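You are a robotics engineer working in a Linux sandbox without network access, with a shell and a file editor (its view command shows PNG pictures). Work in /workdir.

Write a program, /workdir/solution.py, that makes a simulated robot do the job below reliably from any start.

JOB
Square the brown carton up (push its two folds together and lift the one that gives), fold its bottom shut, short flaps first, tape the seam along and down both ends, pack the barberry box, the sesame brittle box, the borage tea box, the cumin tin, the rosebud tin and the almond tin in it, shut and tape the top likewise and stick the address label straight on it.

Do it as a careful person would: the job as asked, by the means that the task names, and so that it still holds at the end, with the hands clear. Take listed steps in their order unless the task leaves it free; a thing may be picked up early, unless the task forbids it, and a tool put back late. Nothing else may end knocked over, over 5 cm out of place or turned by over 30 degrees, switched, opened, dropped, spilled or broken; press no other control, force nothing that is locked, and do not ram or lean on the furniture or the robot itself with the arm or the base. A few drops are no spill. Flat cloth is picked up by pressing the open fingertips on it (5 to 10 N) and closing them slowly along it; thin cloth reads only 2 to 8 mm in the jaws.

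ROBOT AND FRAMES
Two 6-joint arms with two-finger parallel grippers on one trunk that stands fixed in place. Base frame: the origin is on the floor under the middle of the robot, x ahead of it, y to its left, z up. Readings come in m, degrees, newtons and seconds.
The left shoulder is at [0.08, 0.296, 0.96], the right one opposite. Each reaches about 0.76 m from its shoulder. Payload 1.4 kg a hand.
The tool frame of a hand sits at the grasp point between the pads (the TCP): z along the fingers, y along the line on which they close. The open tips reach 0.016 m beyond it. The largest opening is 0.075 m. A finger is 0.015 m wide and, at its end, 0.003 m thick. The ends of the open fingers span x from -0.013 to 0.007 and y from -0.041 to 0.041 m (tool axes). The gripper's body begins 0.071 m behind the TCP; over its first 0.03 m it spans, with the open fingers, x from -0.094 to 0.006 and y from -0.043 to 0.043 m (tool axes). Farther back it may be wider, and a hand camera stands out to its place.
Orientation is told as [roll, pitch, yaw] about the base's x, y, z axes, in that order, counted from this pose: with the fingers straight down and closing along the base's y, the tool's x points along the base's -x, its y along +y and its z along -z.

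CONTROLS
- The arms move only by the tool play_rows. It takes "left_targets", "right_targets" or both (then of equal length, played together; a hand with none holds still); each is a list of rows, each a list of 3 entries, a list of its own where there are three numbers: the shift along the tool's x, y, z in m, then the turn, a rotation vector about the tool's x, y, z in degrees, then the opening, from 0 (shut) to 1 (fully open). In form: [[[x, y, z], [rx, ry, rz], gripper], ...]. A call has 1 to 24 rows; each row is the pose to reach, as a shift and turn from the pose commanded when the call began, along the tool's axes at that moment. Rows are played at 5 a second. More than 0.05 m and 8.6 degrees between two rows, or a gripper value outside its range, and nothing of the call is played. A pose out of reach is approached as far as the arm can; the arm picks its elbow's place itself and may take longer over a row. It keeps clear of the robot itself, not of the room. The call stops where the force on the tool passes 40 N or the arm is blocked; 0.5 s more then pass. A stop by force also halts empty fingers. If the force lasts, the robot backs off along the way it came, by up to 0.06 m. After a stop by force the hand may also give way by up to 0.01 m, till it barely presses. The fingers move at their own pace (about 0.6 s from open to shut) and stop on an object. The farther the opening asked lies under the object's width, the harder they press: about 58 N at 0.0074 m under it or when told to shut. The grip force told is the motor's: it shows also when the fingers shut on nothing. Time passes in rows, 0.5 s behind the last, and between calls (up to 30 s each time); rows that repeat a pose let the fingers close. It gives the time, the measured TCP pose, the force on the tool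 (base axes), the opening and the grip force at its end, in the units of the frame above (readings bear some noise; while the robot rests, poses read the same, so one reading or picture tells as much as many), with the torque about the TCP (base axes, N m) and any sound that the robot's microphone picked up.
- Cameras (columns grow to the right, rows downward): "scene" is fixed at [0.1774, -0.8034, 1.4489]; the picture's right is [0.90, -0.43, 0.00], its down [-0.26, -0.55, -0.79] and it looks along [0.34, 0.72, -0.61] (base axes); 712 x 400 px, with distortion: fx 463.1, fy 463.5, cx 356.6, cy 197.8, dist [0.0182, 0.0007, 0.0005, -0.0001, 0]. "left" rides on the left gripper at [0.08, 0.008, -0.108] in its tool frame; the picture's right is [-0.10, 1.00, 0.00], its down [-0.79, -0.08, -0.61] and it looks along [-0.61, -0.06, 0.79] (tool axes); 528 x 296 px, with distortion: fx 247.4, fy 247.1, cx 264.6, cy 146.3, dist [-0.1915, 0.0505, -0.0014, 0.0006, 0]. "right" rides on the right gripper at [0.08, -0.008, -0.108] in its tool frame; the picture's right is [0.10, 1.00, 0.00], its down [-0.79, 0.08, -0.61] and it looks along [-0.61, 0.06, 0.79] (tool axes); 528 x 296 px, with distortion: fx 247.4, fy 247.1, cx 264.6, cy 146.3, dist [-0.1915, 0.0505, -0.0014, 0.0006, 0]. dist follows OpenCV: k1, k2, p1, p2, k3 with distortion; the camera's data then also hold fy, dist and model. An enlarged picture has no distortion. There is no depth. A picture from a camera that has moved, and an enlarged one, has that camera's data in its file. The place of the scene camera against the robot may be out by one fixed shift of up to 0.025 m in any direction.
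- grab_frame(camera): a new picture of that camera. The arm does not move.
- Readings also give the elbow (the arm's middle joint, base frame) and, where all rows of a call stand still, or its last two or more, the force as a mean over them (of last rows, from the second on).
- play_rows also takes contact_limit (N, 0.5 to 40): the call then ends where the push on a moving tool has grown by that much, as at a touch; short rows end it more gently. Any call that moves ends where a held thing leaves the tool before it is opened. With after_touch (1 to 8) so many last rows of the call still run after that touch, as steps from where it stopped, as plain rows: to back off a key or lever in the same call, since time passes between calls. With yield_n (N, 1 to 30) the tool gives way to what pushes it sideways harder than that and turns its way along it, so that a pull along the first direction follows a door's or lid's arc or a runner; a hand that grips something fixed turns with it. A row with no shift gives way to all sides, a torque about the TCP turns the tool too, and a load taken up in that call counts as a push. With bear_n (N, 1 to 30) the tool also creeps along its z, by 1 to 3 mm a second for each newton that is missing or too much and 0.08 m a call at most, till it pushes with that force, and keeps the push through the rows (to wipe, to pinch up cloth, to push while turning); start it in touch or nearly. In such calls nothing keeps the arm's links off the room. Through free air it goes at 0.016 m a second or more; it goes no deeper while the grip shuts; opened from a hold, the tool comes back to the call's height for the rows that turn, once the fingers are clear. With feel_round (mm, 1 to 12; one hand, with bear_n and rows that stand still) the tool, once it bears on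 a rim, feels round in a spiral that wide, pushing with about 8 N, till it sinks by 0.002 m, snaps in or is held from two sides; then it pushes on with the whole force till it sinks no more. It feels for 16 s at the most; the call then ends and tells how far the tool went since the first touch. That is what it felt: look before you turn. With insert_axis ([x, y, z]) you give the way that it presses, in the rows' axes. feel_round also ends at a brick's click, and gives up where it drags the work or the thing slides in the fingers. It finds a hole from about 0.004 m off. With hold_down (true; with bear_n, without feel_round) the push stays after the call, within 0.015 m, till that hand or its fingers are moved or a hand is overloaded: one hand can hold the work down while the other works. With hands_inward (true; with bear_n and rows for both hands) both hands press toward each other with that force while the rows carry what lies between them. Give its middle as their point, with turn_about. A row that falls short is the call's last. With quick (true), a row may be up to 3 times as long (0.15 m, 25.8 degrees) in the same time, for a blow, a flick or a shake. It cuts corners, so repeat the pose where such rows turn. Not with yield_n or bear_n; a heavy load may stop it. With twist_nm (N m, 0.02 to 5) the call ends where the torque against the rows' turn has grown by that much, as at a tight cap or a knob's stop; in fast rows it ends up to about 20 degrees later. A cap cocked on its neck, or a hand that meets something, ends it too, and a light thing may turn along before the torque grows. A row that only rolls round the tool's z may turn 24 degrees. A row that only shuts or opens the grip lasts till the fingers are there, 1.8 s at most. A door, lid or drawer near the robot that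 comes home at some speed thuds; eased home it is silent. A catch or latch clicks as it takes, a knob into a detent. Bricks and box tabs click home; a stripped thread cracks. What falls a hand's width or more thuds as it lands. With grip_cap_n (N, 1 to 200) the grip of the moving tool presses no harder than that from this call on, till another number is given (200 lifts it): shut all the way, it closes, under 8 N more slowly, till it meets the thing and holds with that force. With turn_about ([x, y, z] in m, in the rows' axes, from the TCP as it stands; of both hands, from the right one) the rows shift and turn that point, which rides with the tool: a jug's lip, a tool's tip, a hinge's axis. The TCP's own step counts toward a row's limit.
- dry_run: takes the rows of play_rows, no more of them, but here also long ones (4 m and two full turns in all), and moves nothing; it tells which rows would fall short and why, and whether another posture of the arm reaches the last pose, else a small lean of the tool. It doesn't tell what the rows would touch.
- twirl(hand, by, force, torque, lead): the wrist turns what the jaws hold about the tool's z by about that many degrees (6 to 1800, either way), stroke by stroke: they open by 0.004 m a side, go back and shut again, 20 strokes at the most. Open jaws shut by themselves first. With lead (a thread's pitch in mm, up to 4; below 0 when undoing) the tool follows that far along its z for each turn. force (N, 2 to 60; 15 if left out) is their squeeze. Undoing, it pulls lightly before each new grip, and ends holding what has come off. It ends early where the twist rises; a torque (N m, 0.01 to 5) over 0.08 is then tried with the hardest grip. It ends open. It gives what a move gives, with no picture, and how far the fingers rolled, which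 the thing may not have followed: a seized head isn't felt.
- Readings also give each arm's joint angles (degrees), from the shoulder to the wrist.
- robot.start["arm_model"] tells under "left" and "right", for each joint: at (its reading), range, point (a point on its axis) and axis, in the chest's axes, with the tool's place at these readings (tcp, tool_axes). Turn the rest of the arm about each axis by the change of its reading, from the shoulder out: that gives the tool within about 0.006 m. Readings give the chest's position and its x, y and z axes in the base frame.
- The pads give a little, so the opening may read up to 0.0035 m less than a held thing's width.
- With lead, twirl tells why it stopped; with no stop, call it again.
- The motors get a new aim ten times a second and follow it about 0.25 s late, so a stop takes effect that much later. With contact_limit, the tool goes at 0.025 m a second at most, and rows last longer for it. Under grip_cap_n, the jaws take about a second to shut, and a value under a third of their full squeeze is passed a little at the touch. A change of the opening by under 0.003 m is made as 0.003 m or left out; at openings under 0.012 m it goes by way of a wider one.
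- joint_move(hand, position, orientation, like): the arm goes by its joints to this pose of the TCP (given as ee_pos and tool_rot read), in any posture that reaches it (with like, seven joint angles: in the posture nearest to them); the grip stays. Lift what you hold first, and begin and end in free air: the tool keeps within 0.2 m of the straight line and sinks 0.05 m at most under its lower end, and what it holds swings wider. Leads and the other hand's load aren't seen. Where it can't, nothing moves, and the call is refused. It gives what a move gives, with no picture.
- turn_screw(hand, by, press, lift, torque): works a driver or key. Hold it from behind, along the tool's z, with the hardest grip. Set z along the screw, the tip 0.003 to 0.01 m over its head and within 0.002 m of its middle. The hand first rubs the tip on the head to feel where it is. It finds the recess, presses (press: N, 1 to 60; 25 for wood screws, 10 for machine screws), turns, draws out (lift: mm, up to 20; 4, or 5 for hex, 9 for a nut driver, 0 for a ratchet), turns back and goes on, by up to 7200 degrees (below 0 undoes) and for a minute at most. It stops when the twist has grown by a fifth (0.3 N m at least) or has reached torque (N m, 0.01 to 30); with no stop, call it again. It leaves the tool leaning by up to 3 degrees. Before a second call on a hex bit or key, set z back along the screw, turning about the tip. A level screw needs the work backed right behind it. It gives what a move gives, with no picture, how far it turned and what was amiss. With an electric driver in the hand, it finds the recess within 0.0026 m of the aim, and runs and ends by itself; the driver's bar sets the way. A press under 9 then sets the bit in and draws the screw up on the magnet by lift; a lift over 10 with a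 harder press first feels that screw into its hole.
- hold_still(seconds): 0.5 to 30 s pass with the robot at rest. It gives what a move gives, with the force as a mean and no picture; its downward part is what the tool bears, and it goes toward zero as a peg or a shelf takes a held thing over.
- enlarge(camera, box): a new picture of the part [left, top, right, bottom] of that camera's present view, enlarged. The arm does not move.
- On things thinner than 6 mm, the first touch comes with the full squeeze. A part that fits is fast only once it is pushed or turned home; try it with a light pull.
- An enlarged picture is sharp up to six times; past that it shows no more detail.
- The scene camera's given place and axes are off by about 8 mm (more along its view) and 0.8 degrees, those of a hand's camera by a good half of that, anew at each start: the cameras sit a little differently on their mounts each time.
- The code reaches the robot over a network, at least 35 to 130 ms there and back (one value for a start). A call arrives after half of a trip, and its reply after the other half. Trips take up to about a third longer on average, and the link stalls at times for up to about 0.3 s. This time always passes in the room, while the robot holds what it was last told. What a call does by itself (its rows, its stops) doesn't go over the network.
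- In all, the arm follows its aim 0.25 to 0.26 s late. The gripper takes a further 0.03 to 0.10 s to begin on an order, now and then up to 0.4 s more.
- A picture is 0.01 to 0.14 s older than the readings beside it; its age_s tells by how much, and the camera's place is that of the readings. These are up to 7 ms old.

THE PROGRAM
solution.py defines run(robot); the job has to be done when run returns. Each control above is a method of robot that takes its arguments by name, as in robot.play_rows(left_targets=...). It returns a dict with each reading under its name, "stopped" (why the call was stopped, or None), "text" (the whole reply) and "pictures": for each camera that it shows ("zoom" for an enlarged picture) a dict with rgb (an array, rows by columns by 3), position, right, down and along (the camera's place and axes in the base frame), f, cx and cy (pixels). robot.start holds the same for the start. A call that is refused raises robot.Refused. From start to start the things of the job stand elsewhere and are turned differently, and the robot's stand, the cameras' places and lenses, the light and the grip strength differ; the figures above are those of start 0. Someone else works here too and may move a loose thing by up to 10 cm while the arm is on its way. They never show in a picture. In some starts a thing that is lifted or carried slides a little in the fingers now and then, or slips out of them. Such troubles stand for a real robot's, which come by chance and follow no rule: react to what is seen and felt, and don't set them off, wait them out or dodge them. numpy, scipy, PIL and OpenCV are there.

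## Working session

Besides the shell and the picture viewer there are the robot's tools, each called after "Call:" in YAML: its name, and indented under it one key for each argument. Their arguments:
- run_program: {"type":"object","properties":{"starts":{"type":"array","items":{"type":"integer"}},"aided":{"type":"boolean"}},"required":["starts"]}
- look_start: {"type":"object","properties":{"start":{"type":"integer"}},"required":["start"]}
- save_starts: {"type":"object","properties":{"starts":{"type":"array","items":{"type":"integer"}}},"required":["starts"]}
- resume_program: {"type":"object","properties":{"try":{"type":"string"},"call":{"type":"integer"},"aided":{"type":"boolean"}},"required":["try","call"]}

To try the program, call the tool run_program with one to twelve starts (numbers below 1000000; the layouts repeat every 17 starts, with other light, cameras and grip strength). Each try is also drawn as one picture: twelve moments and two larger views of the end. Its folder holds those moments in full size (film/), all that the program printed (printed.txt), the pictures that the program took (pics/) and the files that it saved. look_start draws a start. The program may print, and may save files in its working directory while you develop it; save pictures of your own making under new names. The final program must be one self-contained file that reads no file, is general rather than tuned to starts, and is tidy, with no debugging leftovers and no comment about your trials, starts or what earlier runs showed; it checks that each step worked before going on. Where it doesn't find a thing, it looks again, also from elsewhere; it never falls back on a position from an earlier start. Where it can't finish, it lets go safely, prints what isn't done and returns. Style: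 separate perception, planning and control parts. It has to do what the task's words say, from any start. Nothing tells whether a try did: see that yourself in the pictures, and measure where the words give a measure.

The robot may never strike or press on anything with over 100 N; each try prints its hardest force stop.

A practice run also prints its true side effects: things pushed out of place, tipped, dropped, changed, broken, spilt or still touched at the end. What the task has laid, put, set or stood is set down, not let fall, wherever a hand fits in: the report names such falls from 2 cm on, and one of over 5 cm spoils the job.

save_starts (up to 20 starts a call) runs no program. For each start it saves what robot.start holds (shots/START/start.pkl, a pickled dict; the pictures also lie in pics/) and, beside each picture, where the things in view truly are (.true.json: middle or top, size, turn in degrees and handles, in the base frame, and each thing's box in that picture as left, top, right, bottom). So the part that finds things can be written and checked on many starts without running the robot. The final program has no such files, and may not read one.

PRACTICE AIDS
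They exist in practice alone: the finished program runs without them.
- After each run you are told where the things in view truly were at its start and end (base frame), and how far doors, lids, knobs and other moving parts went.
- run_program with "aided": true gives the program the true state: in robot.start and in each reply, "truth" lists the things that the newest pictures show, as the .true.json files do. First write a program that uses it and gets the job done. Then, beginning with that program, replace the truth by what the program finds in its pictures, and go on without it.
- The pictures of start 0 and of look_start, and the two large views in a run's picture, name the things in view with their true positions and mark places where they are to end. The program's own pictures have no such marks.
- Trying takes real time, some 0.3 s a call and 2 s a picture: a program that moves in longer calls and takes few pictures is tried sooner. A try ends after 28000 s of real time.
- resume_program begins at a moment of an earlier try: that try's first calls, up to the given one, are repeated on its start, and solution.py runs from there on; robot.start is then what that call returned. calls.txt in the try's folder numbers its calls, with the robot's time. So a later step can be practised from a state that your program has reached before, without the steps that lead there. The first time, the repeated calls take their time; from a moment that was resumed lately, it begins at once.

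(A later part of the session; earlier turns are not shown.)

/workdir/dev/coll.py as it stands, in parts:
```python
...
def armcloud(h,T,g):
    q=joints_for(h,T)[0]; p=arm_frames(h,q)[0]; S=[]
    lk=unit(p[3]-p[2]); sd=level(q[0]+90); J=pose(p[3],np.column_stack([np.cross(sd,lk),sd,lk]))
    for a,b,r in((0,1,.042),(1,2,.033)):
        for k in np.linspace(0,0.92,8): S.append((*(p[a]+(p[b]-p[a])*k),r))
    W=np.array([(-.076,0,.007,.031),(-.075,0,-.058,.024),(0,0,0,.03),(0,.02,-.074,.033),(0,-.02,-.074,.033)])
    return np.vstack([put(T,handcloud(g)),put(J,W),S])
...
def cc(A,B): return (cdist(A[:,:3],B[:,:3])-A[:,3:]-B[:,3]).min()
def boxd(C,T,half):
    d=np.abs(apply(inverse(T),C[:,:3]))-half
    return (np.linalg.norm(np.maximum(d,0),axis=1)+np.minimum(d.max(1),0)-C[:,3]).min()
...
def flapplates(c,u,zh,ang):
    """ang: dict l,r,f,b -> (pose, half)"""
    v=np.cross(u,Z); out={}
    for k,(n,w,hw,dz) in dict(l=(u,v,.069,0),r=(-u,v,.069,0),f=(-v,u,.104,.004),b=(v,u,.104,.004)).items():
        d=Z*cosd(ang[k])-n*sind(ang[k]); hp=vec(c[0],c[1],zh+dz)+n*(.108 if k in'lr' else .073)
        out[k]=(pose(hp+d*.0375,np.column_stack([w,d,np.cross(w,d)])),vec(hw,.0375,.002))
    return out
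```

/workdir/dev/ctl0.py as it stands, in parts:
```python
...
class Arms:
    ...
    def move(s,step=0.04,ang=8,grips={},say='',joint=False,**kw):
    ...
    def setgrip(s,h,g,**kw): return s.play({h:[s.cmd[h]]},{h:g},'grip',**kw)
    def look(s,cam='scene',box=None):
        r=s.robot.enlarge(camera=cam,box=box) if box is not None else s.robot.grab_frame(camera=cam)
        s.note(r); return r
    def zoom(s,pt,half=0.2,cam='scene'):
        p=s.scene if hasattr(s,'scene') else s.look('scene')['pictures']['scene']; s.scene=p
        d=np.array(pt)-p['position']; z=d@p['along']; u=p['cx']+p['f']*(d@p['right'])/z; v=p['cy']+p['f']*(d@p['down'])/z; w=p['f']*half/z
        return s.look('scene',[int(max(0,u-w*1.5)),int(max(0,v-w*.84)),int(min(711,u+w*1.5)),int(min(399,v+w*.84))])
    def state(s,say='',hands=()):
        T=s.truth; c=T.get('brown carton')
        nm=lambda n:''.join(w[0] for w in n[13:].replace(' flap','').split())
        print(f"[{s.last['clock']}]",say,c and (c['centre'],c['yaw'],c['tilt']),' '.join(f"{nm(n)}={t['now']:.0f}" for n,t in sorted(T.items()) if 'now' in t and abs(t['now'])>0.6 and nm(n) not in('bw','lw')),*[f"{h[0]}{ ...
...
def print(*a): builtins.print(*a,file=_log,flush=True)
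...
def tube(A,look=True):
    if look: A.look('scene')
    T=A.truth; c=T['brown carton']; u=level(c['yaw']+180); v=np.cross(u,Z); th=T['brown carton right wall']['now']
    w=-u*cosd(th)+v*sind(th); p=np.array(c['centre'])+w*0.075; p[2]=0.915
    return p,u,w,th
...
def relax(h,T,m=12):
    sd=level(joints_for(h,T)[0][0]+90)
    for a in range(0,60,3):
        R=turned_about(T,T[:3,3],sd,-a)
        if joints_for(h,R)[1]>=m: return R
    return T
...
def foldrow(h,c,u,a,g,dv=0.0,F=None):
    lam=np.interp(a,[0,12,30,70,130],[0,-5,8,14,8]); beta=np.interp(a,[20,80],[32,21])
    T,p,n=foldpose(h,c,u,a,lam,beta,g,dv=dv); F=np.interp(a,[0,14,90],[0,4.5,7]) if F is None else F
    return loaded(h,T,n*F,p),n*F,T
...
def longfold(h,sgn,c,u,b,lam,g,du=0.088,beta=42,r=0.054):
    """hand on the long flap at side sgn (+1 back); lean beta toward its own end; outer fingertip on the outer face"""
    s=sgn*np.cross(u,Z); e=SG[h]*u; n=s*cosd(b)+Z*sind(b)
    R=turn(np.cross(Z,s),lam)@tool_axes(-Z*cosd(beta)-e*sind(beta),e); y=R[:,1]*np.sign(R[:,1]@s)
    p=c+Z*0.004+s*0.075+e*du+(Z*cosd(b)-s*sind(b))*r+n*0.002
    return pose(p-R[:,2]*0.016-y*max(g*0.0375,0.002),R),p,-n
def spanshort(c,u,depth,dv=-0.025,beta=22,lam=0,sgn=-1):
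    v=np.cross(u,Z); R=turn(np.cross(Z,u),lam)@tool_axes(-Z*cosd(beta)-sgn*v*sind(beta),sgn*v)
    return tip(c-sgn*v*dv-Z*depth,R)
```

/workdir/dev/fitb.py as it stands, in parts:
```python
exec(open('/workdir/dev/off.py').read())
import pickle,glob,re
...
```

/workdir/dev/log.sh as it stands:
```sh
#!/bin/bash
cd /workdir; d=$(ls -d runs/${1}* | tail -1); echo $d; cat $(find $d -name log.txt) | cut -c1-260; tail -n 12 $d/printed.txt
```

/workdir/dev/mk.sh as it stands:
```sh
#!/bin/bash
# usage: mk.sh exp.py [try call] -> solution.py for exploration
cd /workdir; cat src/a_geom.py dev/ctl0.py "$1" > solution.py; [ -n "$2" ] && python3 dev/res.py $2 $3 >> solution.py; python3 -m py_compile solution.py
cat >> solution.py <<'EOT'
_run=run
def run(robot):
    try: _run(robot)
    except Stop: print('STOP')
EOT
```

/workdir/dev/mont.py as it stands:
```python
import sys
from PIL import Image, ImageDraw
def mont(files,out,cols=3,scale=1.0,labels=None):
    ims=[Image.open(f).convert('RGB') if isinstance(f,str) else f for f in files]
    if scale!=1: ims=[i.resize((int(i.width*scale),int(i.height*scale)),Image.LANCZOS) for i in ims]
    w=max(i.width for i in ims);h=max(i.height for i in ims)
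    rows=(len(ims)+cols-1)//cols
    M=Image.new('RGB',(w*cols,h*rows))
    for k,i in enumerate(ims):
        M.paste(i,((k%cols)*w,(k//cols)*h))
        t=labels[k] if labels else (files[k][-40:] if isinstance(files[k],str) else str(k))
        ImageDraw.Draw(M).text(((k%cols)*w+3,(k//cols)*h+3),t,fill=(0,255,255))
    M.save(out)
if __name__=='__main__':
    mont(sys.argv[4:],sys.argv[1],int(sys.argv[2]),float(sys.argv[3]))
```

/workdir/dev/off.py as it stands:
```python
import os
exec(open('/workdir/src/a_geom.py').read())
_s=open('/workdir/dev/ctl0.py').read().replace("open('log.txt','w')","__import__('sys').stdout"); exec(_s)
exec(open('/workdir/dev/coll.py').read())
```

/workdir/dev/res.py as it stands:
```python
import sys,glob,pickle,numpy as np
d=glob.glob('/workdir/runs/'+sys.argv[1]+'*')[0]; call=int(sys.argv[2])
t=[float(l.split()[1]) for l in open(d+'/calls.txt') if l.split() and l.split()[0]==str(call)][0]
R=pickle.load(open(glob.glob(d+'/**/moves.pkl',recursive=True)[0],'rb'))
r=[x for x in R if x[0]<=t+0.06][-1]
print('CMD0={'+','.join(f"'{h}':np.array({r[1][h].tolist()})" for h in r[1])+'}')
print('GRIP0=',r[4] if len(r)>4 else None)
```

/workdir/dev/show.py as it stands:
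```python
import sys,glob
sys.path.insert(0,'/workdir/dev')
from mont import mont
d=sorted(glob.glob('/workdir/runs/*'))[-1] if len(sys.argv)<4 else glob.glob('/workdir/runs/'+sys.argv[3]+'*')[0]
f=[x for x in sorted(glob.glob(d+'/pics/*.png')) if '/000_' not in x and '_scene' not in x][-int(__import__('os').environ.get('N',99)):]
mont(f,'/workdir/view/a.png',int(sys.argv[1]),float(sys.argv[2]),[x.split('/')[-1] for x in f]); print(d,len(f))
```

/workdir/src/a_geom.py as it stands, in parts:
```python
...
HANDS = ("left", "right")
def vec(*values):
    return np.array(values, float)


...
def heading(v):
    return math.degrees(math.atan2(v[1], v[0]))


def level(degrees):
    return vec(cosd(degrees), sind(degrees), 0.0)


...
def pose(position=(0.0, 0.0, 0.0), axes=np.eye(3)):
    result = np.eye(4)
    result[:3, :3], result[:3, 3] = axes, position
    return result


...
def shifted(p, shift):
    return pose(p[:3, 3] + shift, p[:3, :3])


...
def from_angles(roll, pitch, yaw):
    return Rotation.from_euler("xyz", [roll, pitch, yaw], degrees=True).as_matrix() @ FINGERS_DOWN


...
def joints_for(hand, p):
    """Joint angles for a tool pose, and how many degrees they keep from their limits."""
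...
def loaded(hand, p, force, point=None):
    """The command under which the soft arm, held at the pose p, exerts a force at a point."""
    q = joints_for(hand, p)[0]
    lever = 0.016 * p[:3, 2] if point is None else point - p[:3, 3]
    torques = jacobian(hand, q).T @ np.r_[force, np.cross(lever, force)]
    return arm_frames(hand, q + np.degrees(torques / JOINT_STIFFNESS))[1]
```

```bash
cd /workdir; cat > /tmp/t.py <<'EOF'
exec(open('/workdir/dev/off.py').read())
import itertools
for H in (100,150):
 c=vec(0.43,0,0.915); u=level(H); h,o=HANDS; sgn=1
 for dv,bs in ((-0.025,20),(-0.035,15),(-0.02,25),(-0.01,30),(-0.03,20)):
    S=spanshort(c,u,0.012,dv,bs,-5,-sgn); CS=armcloud(o,S,1.0); out=[]
    for b,lam,g in ((0,0,0),(20,-22,0),(35,-38,0),(45,-20,0.5),(60,-5,0.5),(90,5,0.5)):
        T=longfold(h,sgn,c,u,b,lam,g,0.088,50)[0]; C=armcloud(h,T,g)
        pl=flapplates(c,u,0.915,dict(l=90,r=90,f=0,b=b)); out.append((b,round(joints_for(h,T)[1]),*[round(1000*x) for x in(cc(C,CS),boxd(CS,*pl['b']),boxd(C,*pl['f']))]))
    print(H,dv,bs,round(joints_for(o,S)[1]),round(1000*boxd(CS,*pl['f'])),out)
EOF
python3 /tmp/t.py
```

```text
100 -0.025 20 38 6 [(0, 38, 38, 30, 117), (20, 53, 33, 7, 71), (35, 47, 35, 2, 31), (45, 54, 34, 6, 31), (60, 47, 33, 3, 38), (90, 43, 35, 9, 38)]
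100 -0.035 15 32 4 [(0, 38, 35, 32, 117), (20, 53, 31, 6, 71), (35, 47, 34, 2, 31), (45, 54, 34, 6, 31), (60, 47, 33, 6, 38), (90, 43, 36, 15, 38)]
100 -0.02 25 45 3 [(0, 38, 42, 34, 117), (20, 53, 36, 14, 71), (35, 47, 36, 7, 31), (45, 54, 35, 7, 31), (60, 47, 33, 5, 38), (90, 43, 33, 6, 38)]
100 -0.01 30 52 5 [(0, 38, 46, 34, 117), (20, 53, 37, 17, 71), (35, 47, 37, 9, 31), (45, 54, 34, 5, 31), (60, 47, 32, 3, 38), (90, 43, 33, 0, 38)]
100 -0.03 20 39 1 [(0, 38, 39, 35, 117), (20, 53, 34, 11, 71), (35, 47, 35, 5, 31), (45, 54, 34, 9, 31), (60, 47, 34, 8, 38), (90, 43, 34, 14, 38)]
150 -0.025 20 32 6 [(0, 49, 44, 30, 117), (20, 48, 36, 7, 71), (35, 45, 35, 2, 31), (45, 48, 34, 6, 31), (60, 46, 33, 3, 38), (90, 41, 35, 9, 38)]
150 -0.035 15 25 4 [(0, 49, 45, 32, 117), (20, 48, 35, 6, 71), (35, 45, 34, 2, 31), (45, 48, 34, 6, 31), (60, 46, 33, 6, 38), (90, 41, 36, 15, 38)]
150 -0.02 25 40 3 [(0, 49, 47, 34, 117), (20, 48, 37, 14, 71), (35, 45, 36, 7, 31), (45, 48, 35, 7, 31), (60, 46, 33, 5, 38), (90, 41, 33, 6, 38)]
150 -0.01 30 48 5 [(0, 49, 47, 34, 117), (20, 48, 37, 17, 71), (35, 45, 37, 9, 31), (45, 48, 34, 5, 31), (60, 46, 32, 3, 38), (90, 41, 33, 0, 38)]
150 -0.03 20 33 1 [(0, 49, 47, 35, 117), (20, 48, 37, 11, 71), (35, 45, 35, 5, 31), (45, 48, 34, 9, 31), (60, 46, 34, 8, 38), (90, 41, 34, 14, 38)]
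```

```bash
cd /workdir; cat > dev/c2.py <<'EOF'
def run(robot):
    A=Arms(robot); c,u,w,th=tube(A); A.state('start',HANDS)
    bp=lambda c,u: longfold('left',1,c,u,0,0,0,0.085,50,0.05)[0]
    B=bp(c,u)
    A.move(left=[shifted(A.cmd['left'],Z*0.06),relax('left',shifted(B,Z*0.06))],grips={'left':0.6}); A.move(left=[relax('left',shifted(B,Z*0.04),5),B],step=0.02); A.setgrip('left',0.0); A.move(left=B); A.state('anchored',HANDS); print(A.last['left_grip_width'])
    c2=vec(0.42,0,0.915); u2=level(95); h,o='right','left'; dv=-0.005
    for aa in (((6,0),(12,0)),((18,0.25),),((30,0.55),(45,0.55),(60,0.55),(75,0.55),(90,0.55),(105,0.55),(120,0.55))):
        R=[foldrow(h,c2,u2,a,g,dv) for a,g in aa]; g=aa[0][1]
        A.move(right=[r[0] for r in R],left=[loaded(o,B,-r[1]*vec(1,1,0)-Z*4) for r in R],grips={h:g},step=0.008)
    A.state('over',HANDS[1:])
    A.move(right=[foldrow(h,c2,u2,a,g,dv,0)[0] for a in(110,90,70,50,35)],left=B,step=0.015); A.move(right=shifted(A.cmd[h],Z*0.07)); A.move(right=pose((0.33,-0.25,1.0),from_angles(0,-25,0)),joint=True,grips={h:1})
    c,u,w,th=tube(A); A.state('up')
    c3=vec(0.44,0,0.915); u3=level(150)
    A.move(left=[bp(c+(c3-c)*k+Z*0.002*(k<1),level(heading(u)+(150-heading(u))*k)) for k in np.linspace(0.1,1,10)],step=0.015)
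    c,u,w,th=tube(A); A.state('turned'); print(c)
    S=spanshort(c,u,0.012,-0.022,25,0)
    A.move(right=shifted(S,-S[:3,2]*0.08+Z*0.04),joint=True); A.move(right=[shifted(S,-S[:3,2]*0.08),S],step=0.015); A.state('span',HANDS); A.look('right')
    h='left'
    for b,lam,g,F in ((10,-13,0,0),(20,-26,0,0),(36,-42,0,0),(45,-25,0.45,7),(60,-5,0.45,8),(75,5,0.45,9),(90,15,0,12)):
        T,p,n=longfold(h,1,c3,u3,b,lam,g,0.085,50,0.05)
        A.move(left=loaded(h,T,n*F-Z*(8 if b<70 else 3),p),grips={h:g},step=0.008,ang=5); A.state(b,HANDS)
        if b==36: A.zoom(c,0.15)
    A.zoom(c,0.15)
    A.move(right=shifted(S,-S[:3,2]*0.1),step=0.015); A.state('out',HANDS)
EOF
dev/mk.sh dev/c2.py 033 93
```

```text
(no output)
```

Call:
resume_program:
  try: "033_start13"
  call: 93
  aided: true

```text
start 13: the program ran to its end; ended at 161 s after 28 calls; force stops 0; side effects: pc carton back is still touched; pc carton left bottom is still touched; pc carton back bottom is still touched; picture: runs/035_start13/film.png
truly, at the start (base frame, m): brown carton middle [0.398, 0.084, 0.742], turned -90.0 degrees; barberry box middle [0.627, 0.404, 0.758], turned -34.0 degrees; brown carton inside top [0.353, 0.084, 0.818], turned -90.0 degrees; sesame brittle box middle [0.387, 0.292, 0.755], turned 38.0 degrees; borage tea box middle [0.587, 0.266, 0.76], turned -62.0 degrees; cumin tin middle [0.424, 0.397, 0.759], turned -56.0 degrees; rosebud tin middle [0.282, 0.316, 0.76], turned 137.0 degrees; almond tin middle [0.305, 0.409, 0.76], turned -60.0 degrees; address label middle [0.558, -0.449, 0.815], turned -81.0 degrees; brown carton back bottom flap middle [0.308, -0.065, 0.751], turned to 0.0 degrees (shut 90.0, open 0.0); brown carton right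 bottom flap middle [0.311, -0.1, 0.744], turned to -0.0 degrees (shut 90.0, open 0.0); brown carton front bottom flap middle [0.309, 0.085, 0.742], turned to 0.0 degrees (shut 90.0, open 0.0); brown carton left bottom flap middle [0.313, 0.12, 0.748], turned to 0.0 degrees (shut 90.0, open 0.0); brown carton back wall middle [0.397, -0.066, 0.751], turned to 178.0 degrees (shut 90.0, open 0.0); brown carton right wall middle [0.396, -0.101, 0.744], turned to 2.0 degrees (shut 90.0, open 0.0); brown carton left wall middle [0.398, 0.119, 0.748], turned to 2.0 degrees (shut 90.0, open 0.0)
truly, at the end (base frame, m): brown carton middle [0.379, -0.098, 0.882], turned -25.0 degrees; barberry box middle [0.627, 0.404, 0.758], turned -34.0 degrees; sesame brittle box middle [0.387, 0.292, 0.755], turned 38.0 degrees; rosebud tin middle [0.282, 0.316, 0.76], turned 137.0 degrees; almond tin middle [0.305, 0.409, 0.76], turned -60.0 degrees; address label middle [0.558, -0.449, 0.815], turned -81.0 degrees; brown carton front bottom flap middle [0.383, -0.09, 0.97], turned to -0.4 degrees (shut 90.0, open 0.0); brown carton left bottom flap middle [0.341, 0.006, 0.896], turned to 130.0 degrees (shut 90.0, open 0.0); brown carton left wall middle [0.314, 0.018, 0.874], turned to 87.4 degrees (shut 90.0, open 0.0); brown carton back bottom flap middle [0.457, 0.049, 0.954], turned to -6.5 degrees (shut 90.0, open 0.0); brown carton back wall middle [0.451, 0.037, 0.866], turned to 92.6 degrees (shut 90.0, open 0.0); brown carton right bottom flap middle [0.484, -0.057, 0.917], turned to 95.2 degrees (shut 90.0, open 0.0); brown carton left top flap middle [0.31, 0.011, 0.789], turned to -1.4 degrees (shut 90.0, open 0.0); brown carton right wall middle [0.516, -0.078, 0.874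], turned to 87.4 degrees (shut 90.0, open 0.0); brown carton front top flap middle [0.376, -0.105, 0.793], turned to 1.4 degrees (shut 90.0, open 0.0); brown carton right top flap middle [0.512, -0.086, 0.789], turned to 0.7 degrees (shut 90.0, open 0.0)
truly, parts that move: brown carton back bottom flap turns from 90 (shut) to 0 (open) degrees: 0 at the start, -6.8 to 39.9 on the way, -6.5 at the end; brown carton right bottom flap turns from 90 (shut) to 0 (open) degrees: -0 at the start, -0 to 131.1 on the way, 95.2 at the end; brown carton front bottom flap turns from 90 (shut) to 0 (open) degrees: 0 at the start, -0.4 to 0 on the way, -0.4 at the end; brown carton left bottom flap turns from 90 (shut) to 0 (open) degrees: 0 at the start, 0 to 130.1 on the way, 130 at the end; brown carton back wall turns from 90 (shut) to 0 (open) degrees: 178 at the start, 92.4 to 178 on the way, 92.6 at the end; brown carton right wall turns from 90 (shut) to 0 (open) degrees: 2 at the start, 2 to 87.6 on the way, 87.4 at the end; brown carton left wall turns from 90 (shut) to 0 (open) degrees: 2 at the start, 2 to 87.6 on the way, 87.4 at the end; brown carton left top flap turns from 90 (shut) to 0 (open) degrees: -1.4 at the start, -1.4 to -1.4 on the way, -1.4 at the end
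```

```bash
cd /workdir; dev/log.sh; N=3 python3 dev/show.py 3 0.7
```

```text
runs/035_start13
[117.1] start ([0.342, -0.006, 0.868], -84.0, 90) lb=90 lt=-1 rb=2 rt=1 rw=87 l[0.4194 0.0602 0.9747] F[ 2.9 -2.3  0.8] r[ 0.4092 -0.123   0.975 ] F[-0.4  1.6  2.4]
[125.9] anchored ([0.339, -0.01, 0.868], -83.0, 90) bb=1 ft=1 lb=90 lt=-1 rb=3 rt=1 rw=87 l[0.483  0.1026 0.9764] F[ 0.9  0.1 -0.6] r[ 0.4088 -0.1246  0.9751] F[-0.5  1.5  1.5]
0.0029
[134.0] over ([0.34, -0.003, 0.866], -83.0, 90) lb=78 lt=-1 rb=131 rt=1 rw=87 r[ 0.4082 -0.0598  0.8995] F[2.9 2.4 3.6]
[139.7] up ([0.34, -0.007, 0.866], -83.0, 90) lb=78 lt=-1 rb=87 rt=1 rw=87
[142.4] turned ([0.394, -0.066, 0.867], -30.0, 90) bb=-1 lb=78 lt=-1 rb=87 rt=1 rw=87
[ 0.4344 -0.0028  0.915 ]
[147.3] span ([0.396, -0.064, 0.866], -29.0, 90) lb=91 lt=-1 rb=88 rt=1 rw=87 l[0.39   0.1173 0.9729] F[2.8 0.1 0.6] r[ 0.4205 -0.0305  0.9293] F[-0.5 -0.4  1.6]
[149.6] 10 ([0.396, -0.064, 0.867], -28.0, 90) bb=11 lb=91 lt=-1 rb=89 rt=1 rw=88 l[0.3816 0.1091 0.9701] F[0.3 1.  6.8] r[ 0.4203 -0.0303  0.9293] F[-0.2 -0.9  2.5]
[150.8] 20 ([0.396, -0.064, 0.866], -28.0, 90) bb=23 lb=93 lt=-1 rb=90 rt=1 rw=88 l[0.3769 0.0985 0.9675] F[-0.6  1.7  8.3] r[ 0.4203 -0.0301  0.9273] F[ 0.1 -0.2  2.1]
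[152.3] 36 ([0.396, -0.064, 0.866], -28.0, 90) bb=40 lb=93 lt=-1 rb=90 rt=1 rw=87 l[0.371  0.0859 0.9597] F[-1.  -0.6  5.7] r[ 0.4205 -0.03    0.9273] F[-0.4 -1.2  1.9]
[154.6] 45 ([0.39, -0.093, 0.866], -24.0, 90) bb=26 ft=7 lb=93 lt=-1 rb=90 rt=1 rw=87 l[0.3497 0.0676 0.9338] F[1.1 0.1 8.9] r[ 0.4207 -0.0304  0.9272] F[-0.3 -0.8  0.4]
[156.0] 60 ([0.39, -0.098, 0.866], -22.0, 90) bb=17 ft=6 lb=93 lt=-1 rb=90 rt=1 rw=87 l[0.3448 0.0707 0.927 ] F[3.9 0.3 8.9] r[ 0.4208 -0.0304  0.9271] F[-0.4  0.3  1.6]
[157.0] 75 ([0.39, -0.098, 0.866], -22.0, 90) bb=17 ft=6 lb=93 lt=-1 rb=90 rt=1 rw=87 l[0.3526 0.0689 0.9289] F[ 1.7  1.2 10. ] r[ 0.4208 -0.0304  0.927 ] F[-1.3 -1.2  1.7]
[159.0] 90 ([0.379, -0.099, 0.881], -25.0, 96) bb=-7 ft=1 lb=130 lt=-1 rb=95 rt=1 rw=87 l[0.3606 0.0873 0.9107] F[ 1.7  1.5 14. ] r[ 0.4217 -0.0301  0.9271] F[ 0.6 -0.4  2.5]
[161.1] out ([0.379, -0.098, 0.882], -25.0, 96) bb=-6 ft=1 lb=130 lt=-1 rb=95 rt=1 rw=87 l[0.3612 0.0888 0.9102] F[-0.3  1.9 13.2] r[ 0.3995 -0.0643  1.0042] F[-0.5 -0.2 -1.5]
/workdir/runs/035_start13 3
```

View /workdir/view/a.png

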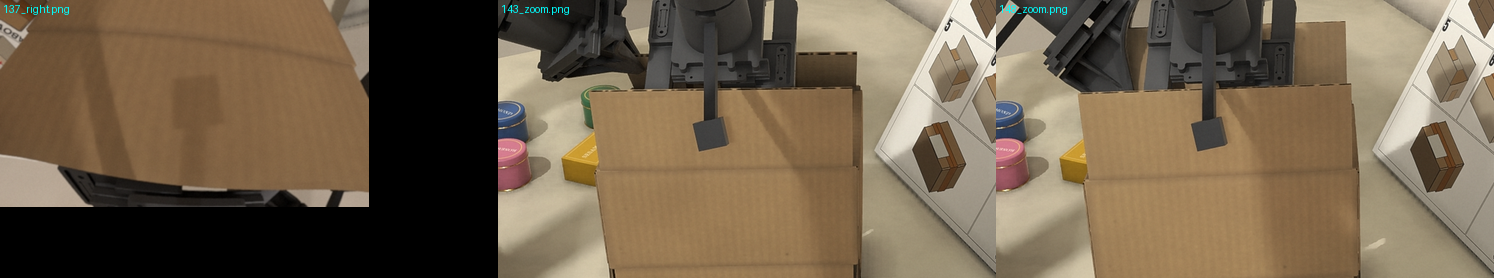

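```bash
cd /workdir; ls; ls dev src runs | head -100
```

```text
__pycache__
dev
pics
runs
shots
solution.py
src
start0
view
dev:
base0.py
bp.py
c1.py
c2.py
coll.py
ctl0.py
d1.py
e1.py
e2.py
e3.py
e4.py
fitb.py
fitb2.py
fitk.py
g1.py
g2.py
g3.py
log.sh
mk.sh
mont.py
off.py
res.py
s1.py
s2.py
show.py
top.py

runs:
002_start13
003_start12
004_start13
005_start13
006_start13
007_start13
008_start13
009_start13
010_start13
011_start13
012_start13
013_start13
014_start13
015_start13
016_start13
017_start13
018_start13
019_start13
020_start13
021_start13
022_start13
023_start13
024_start13
025_start13
026_start13
027_start13
028_start13
029_start13
030_start13
031_start13
032_start13
033_start13
034_start13
035_start13

src:
a_geom.py
```

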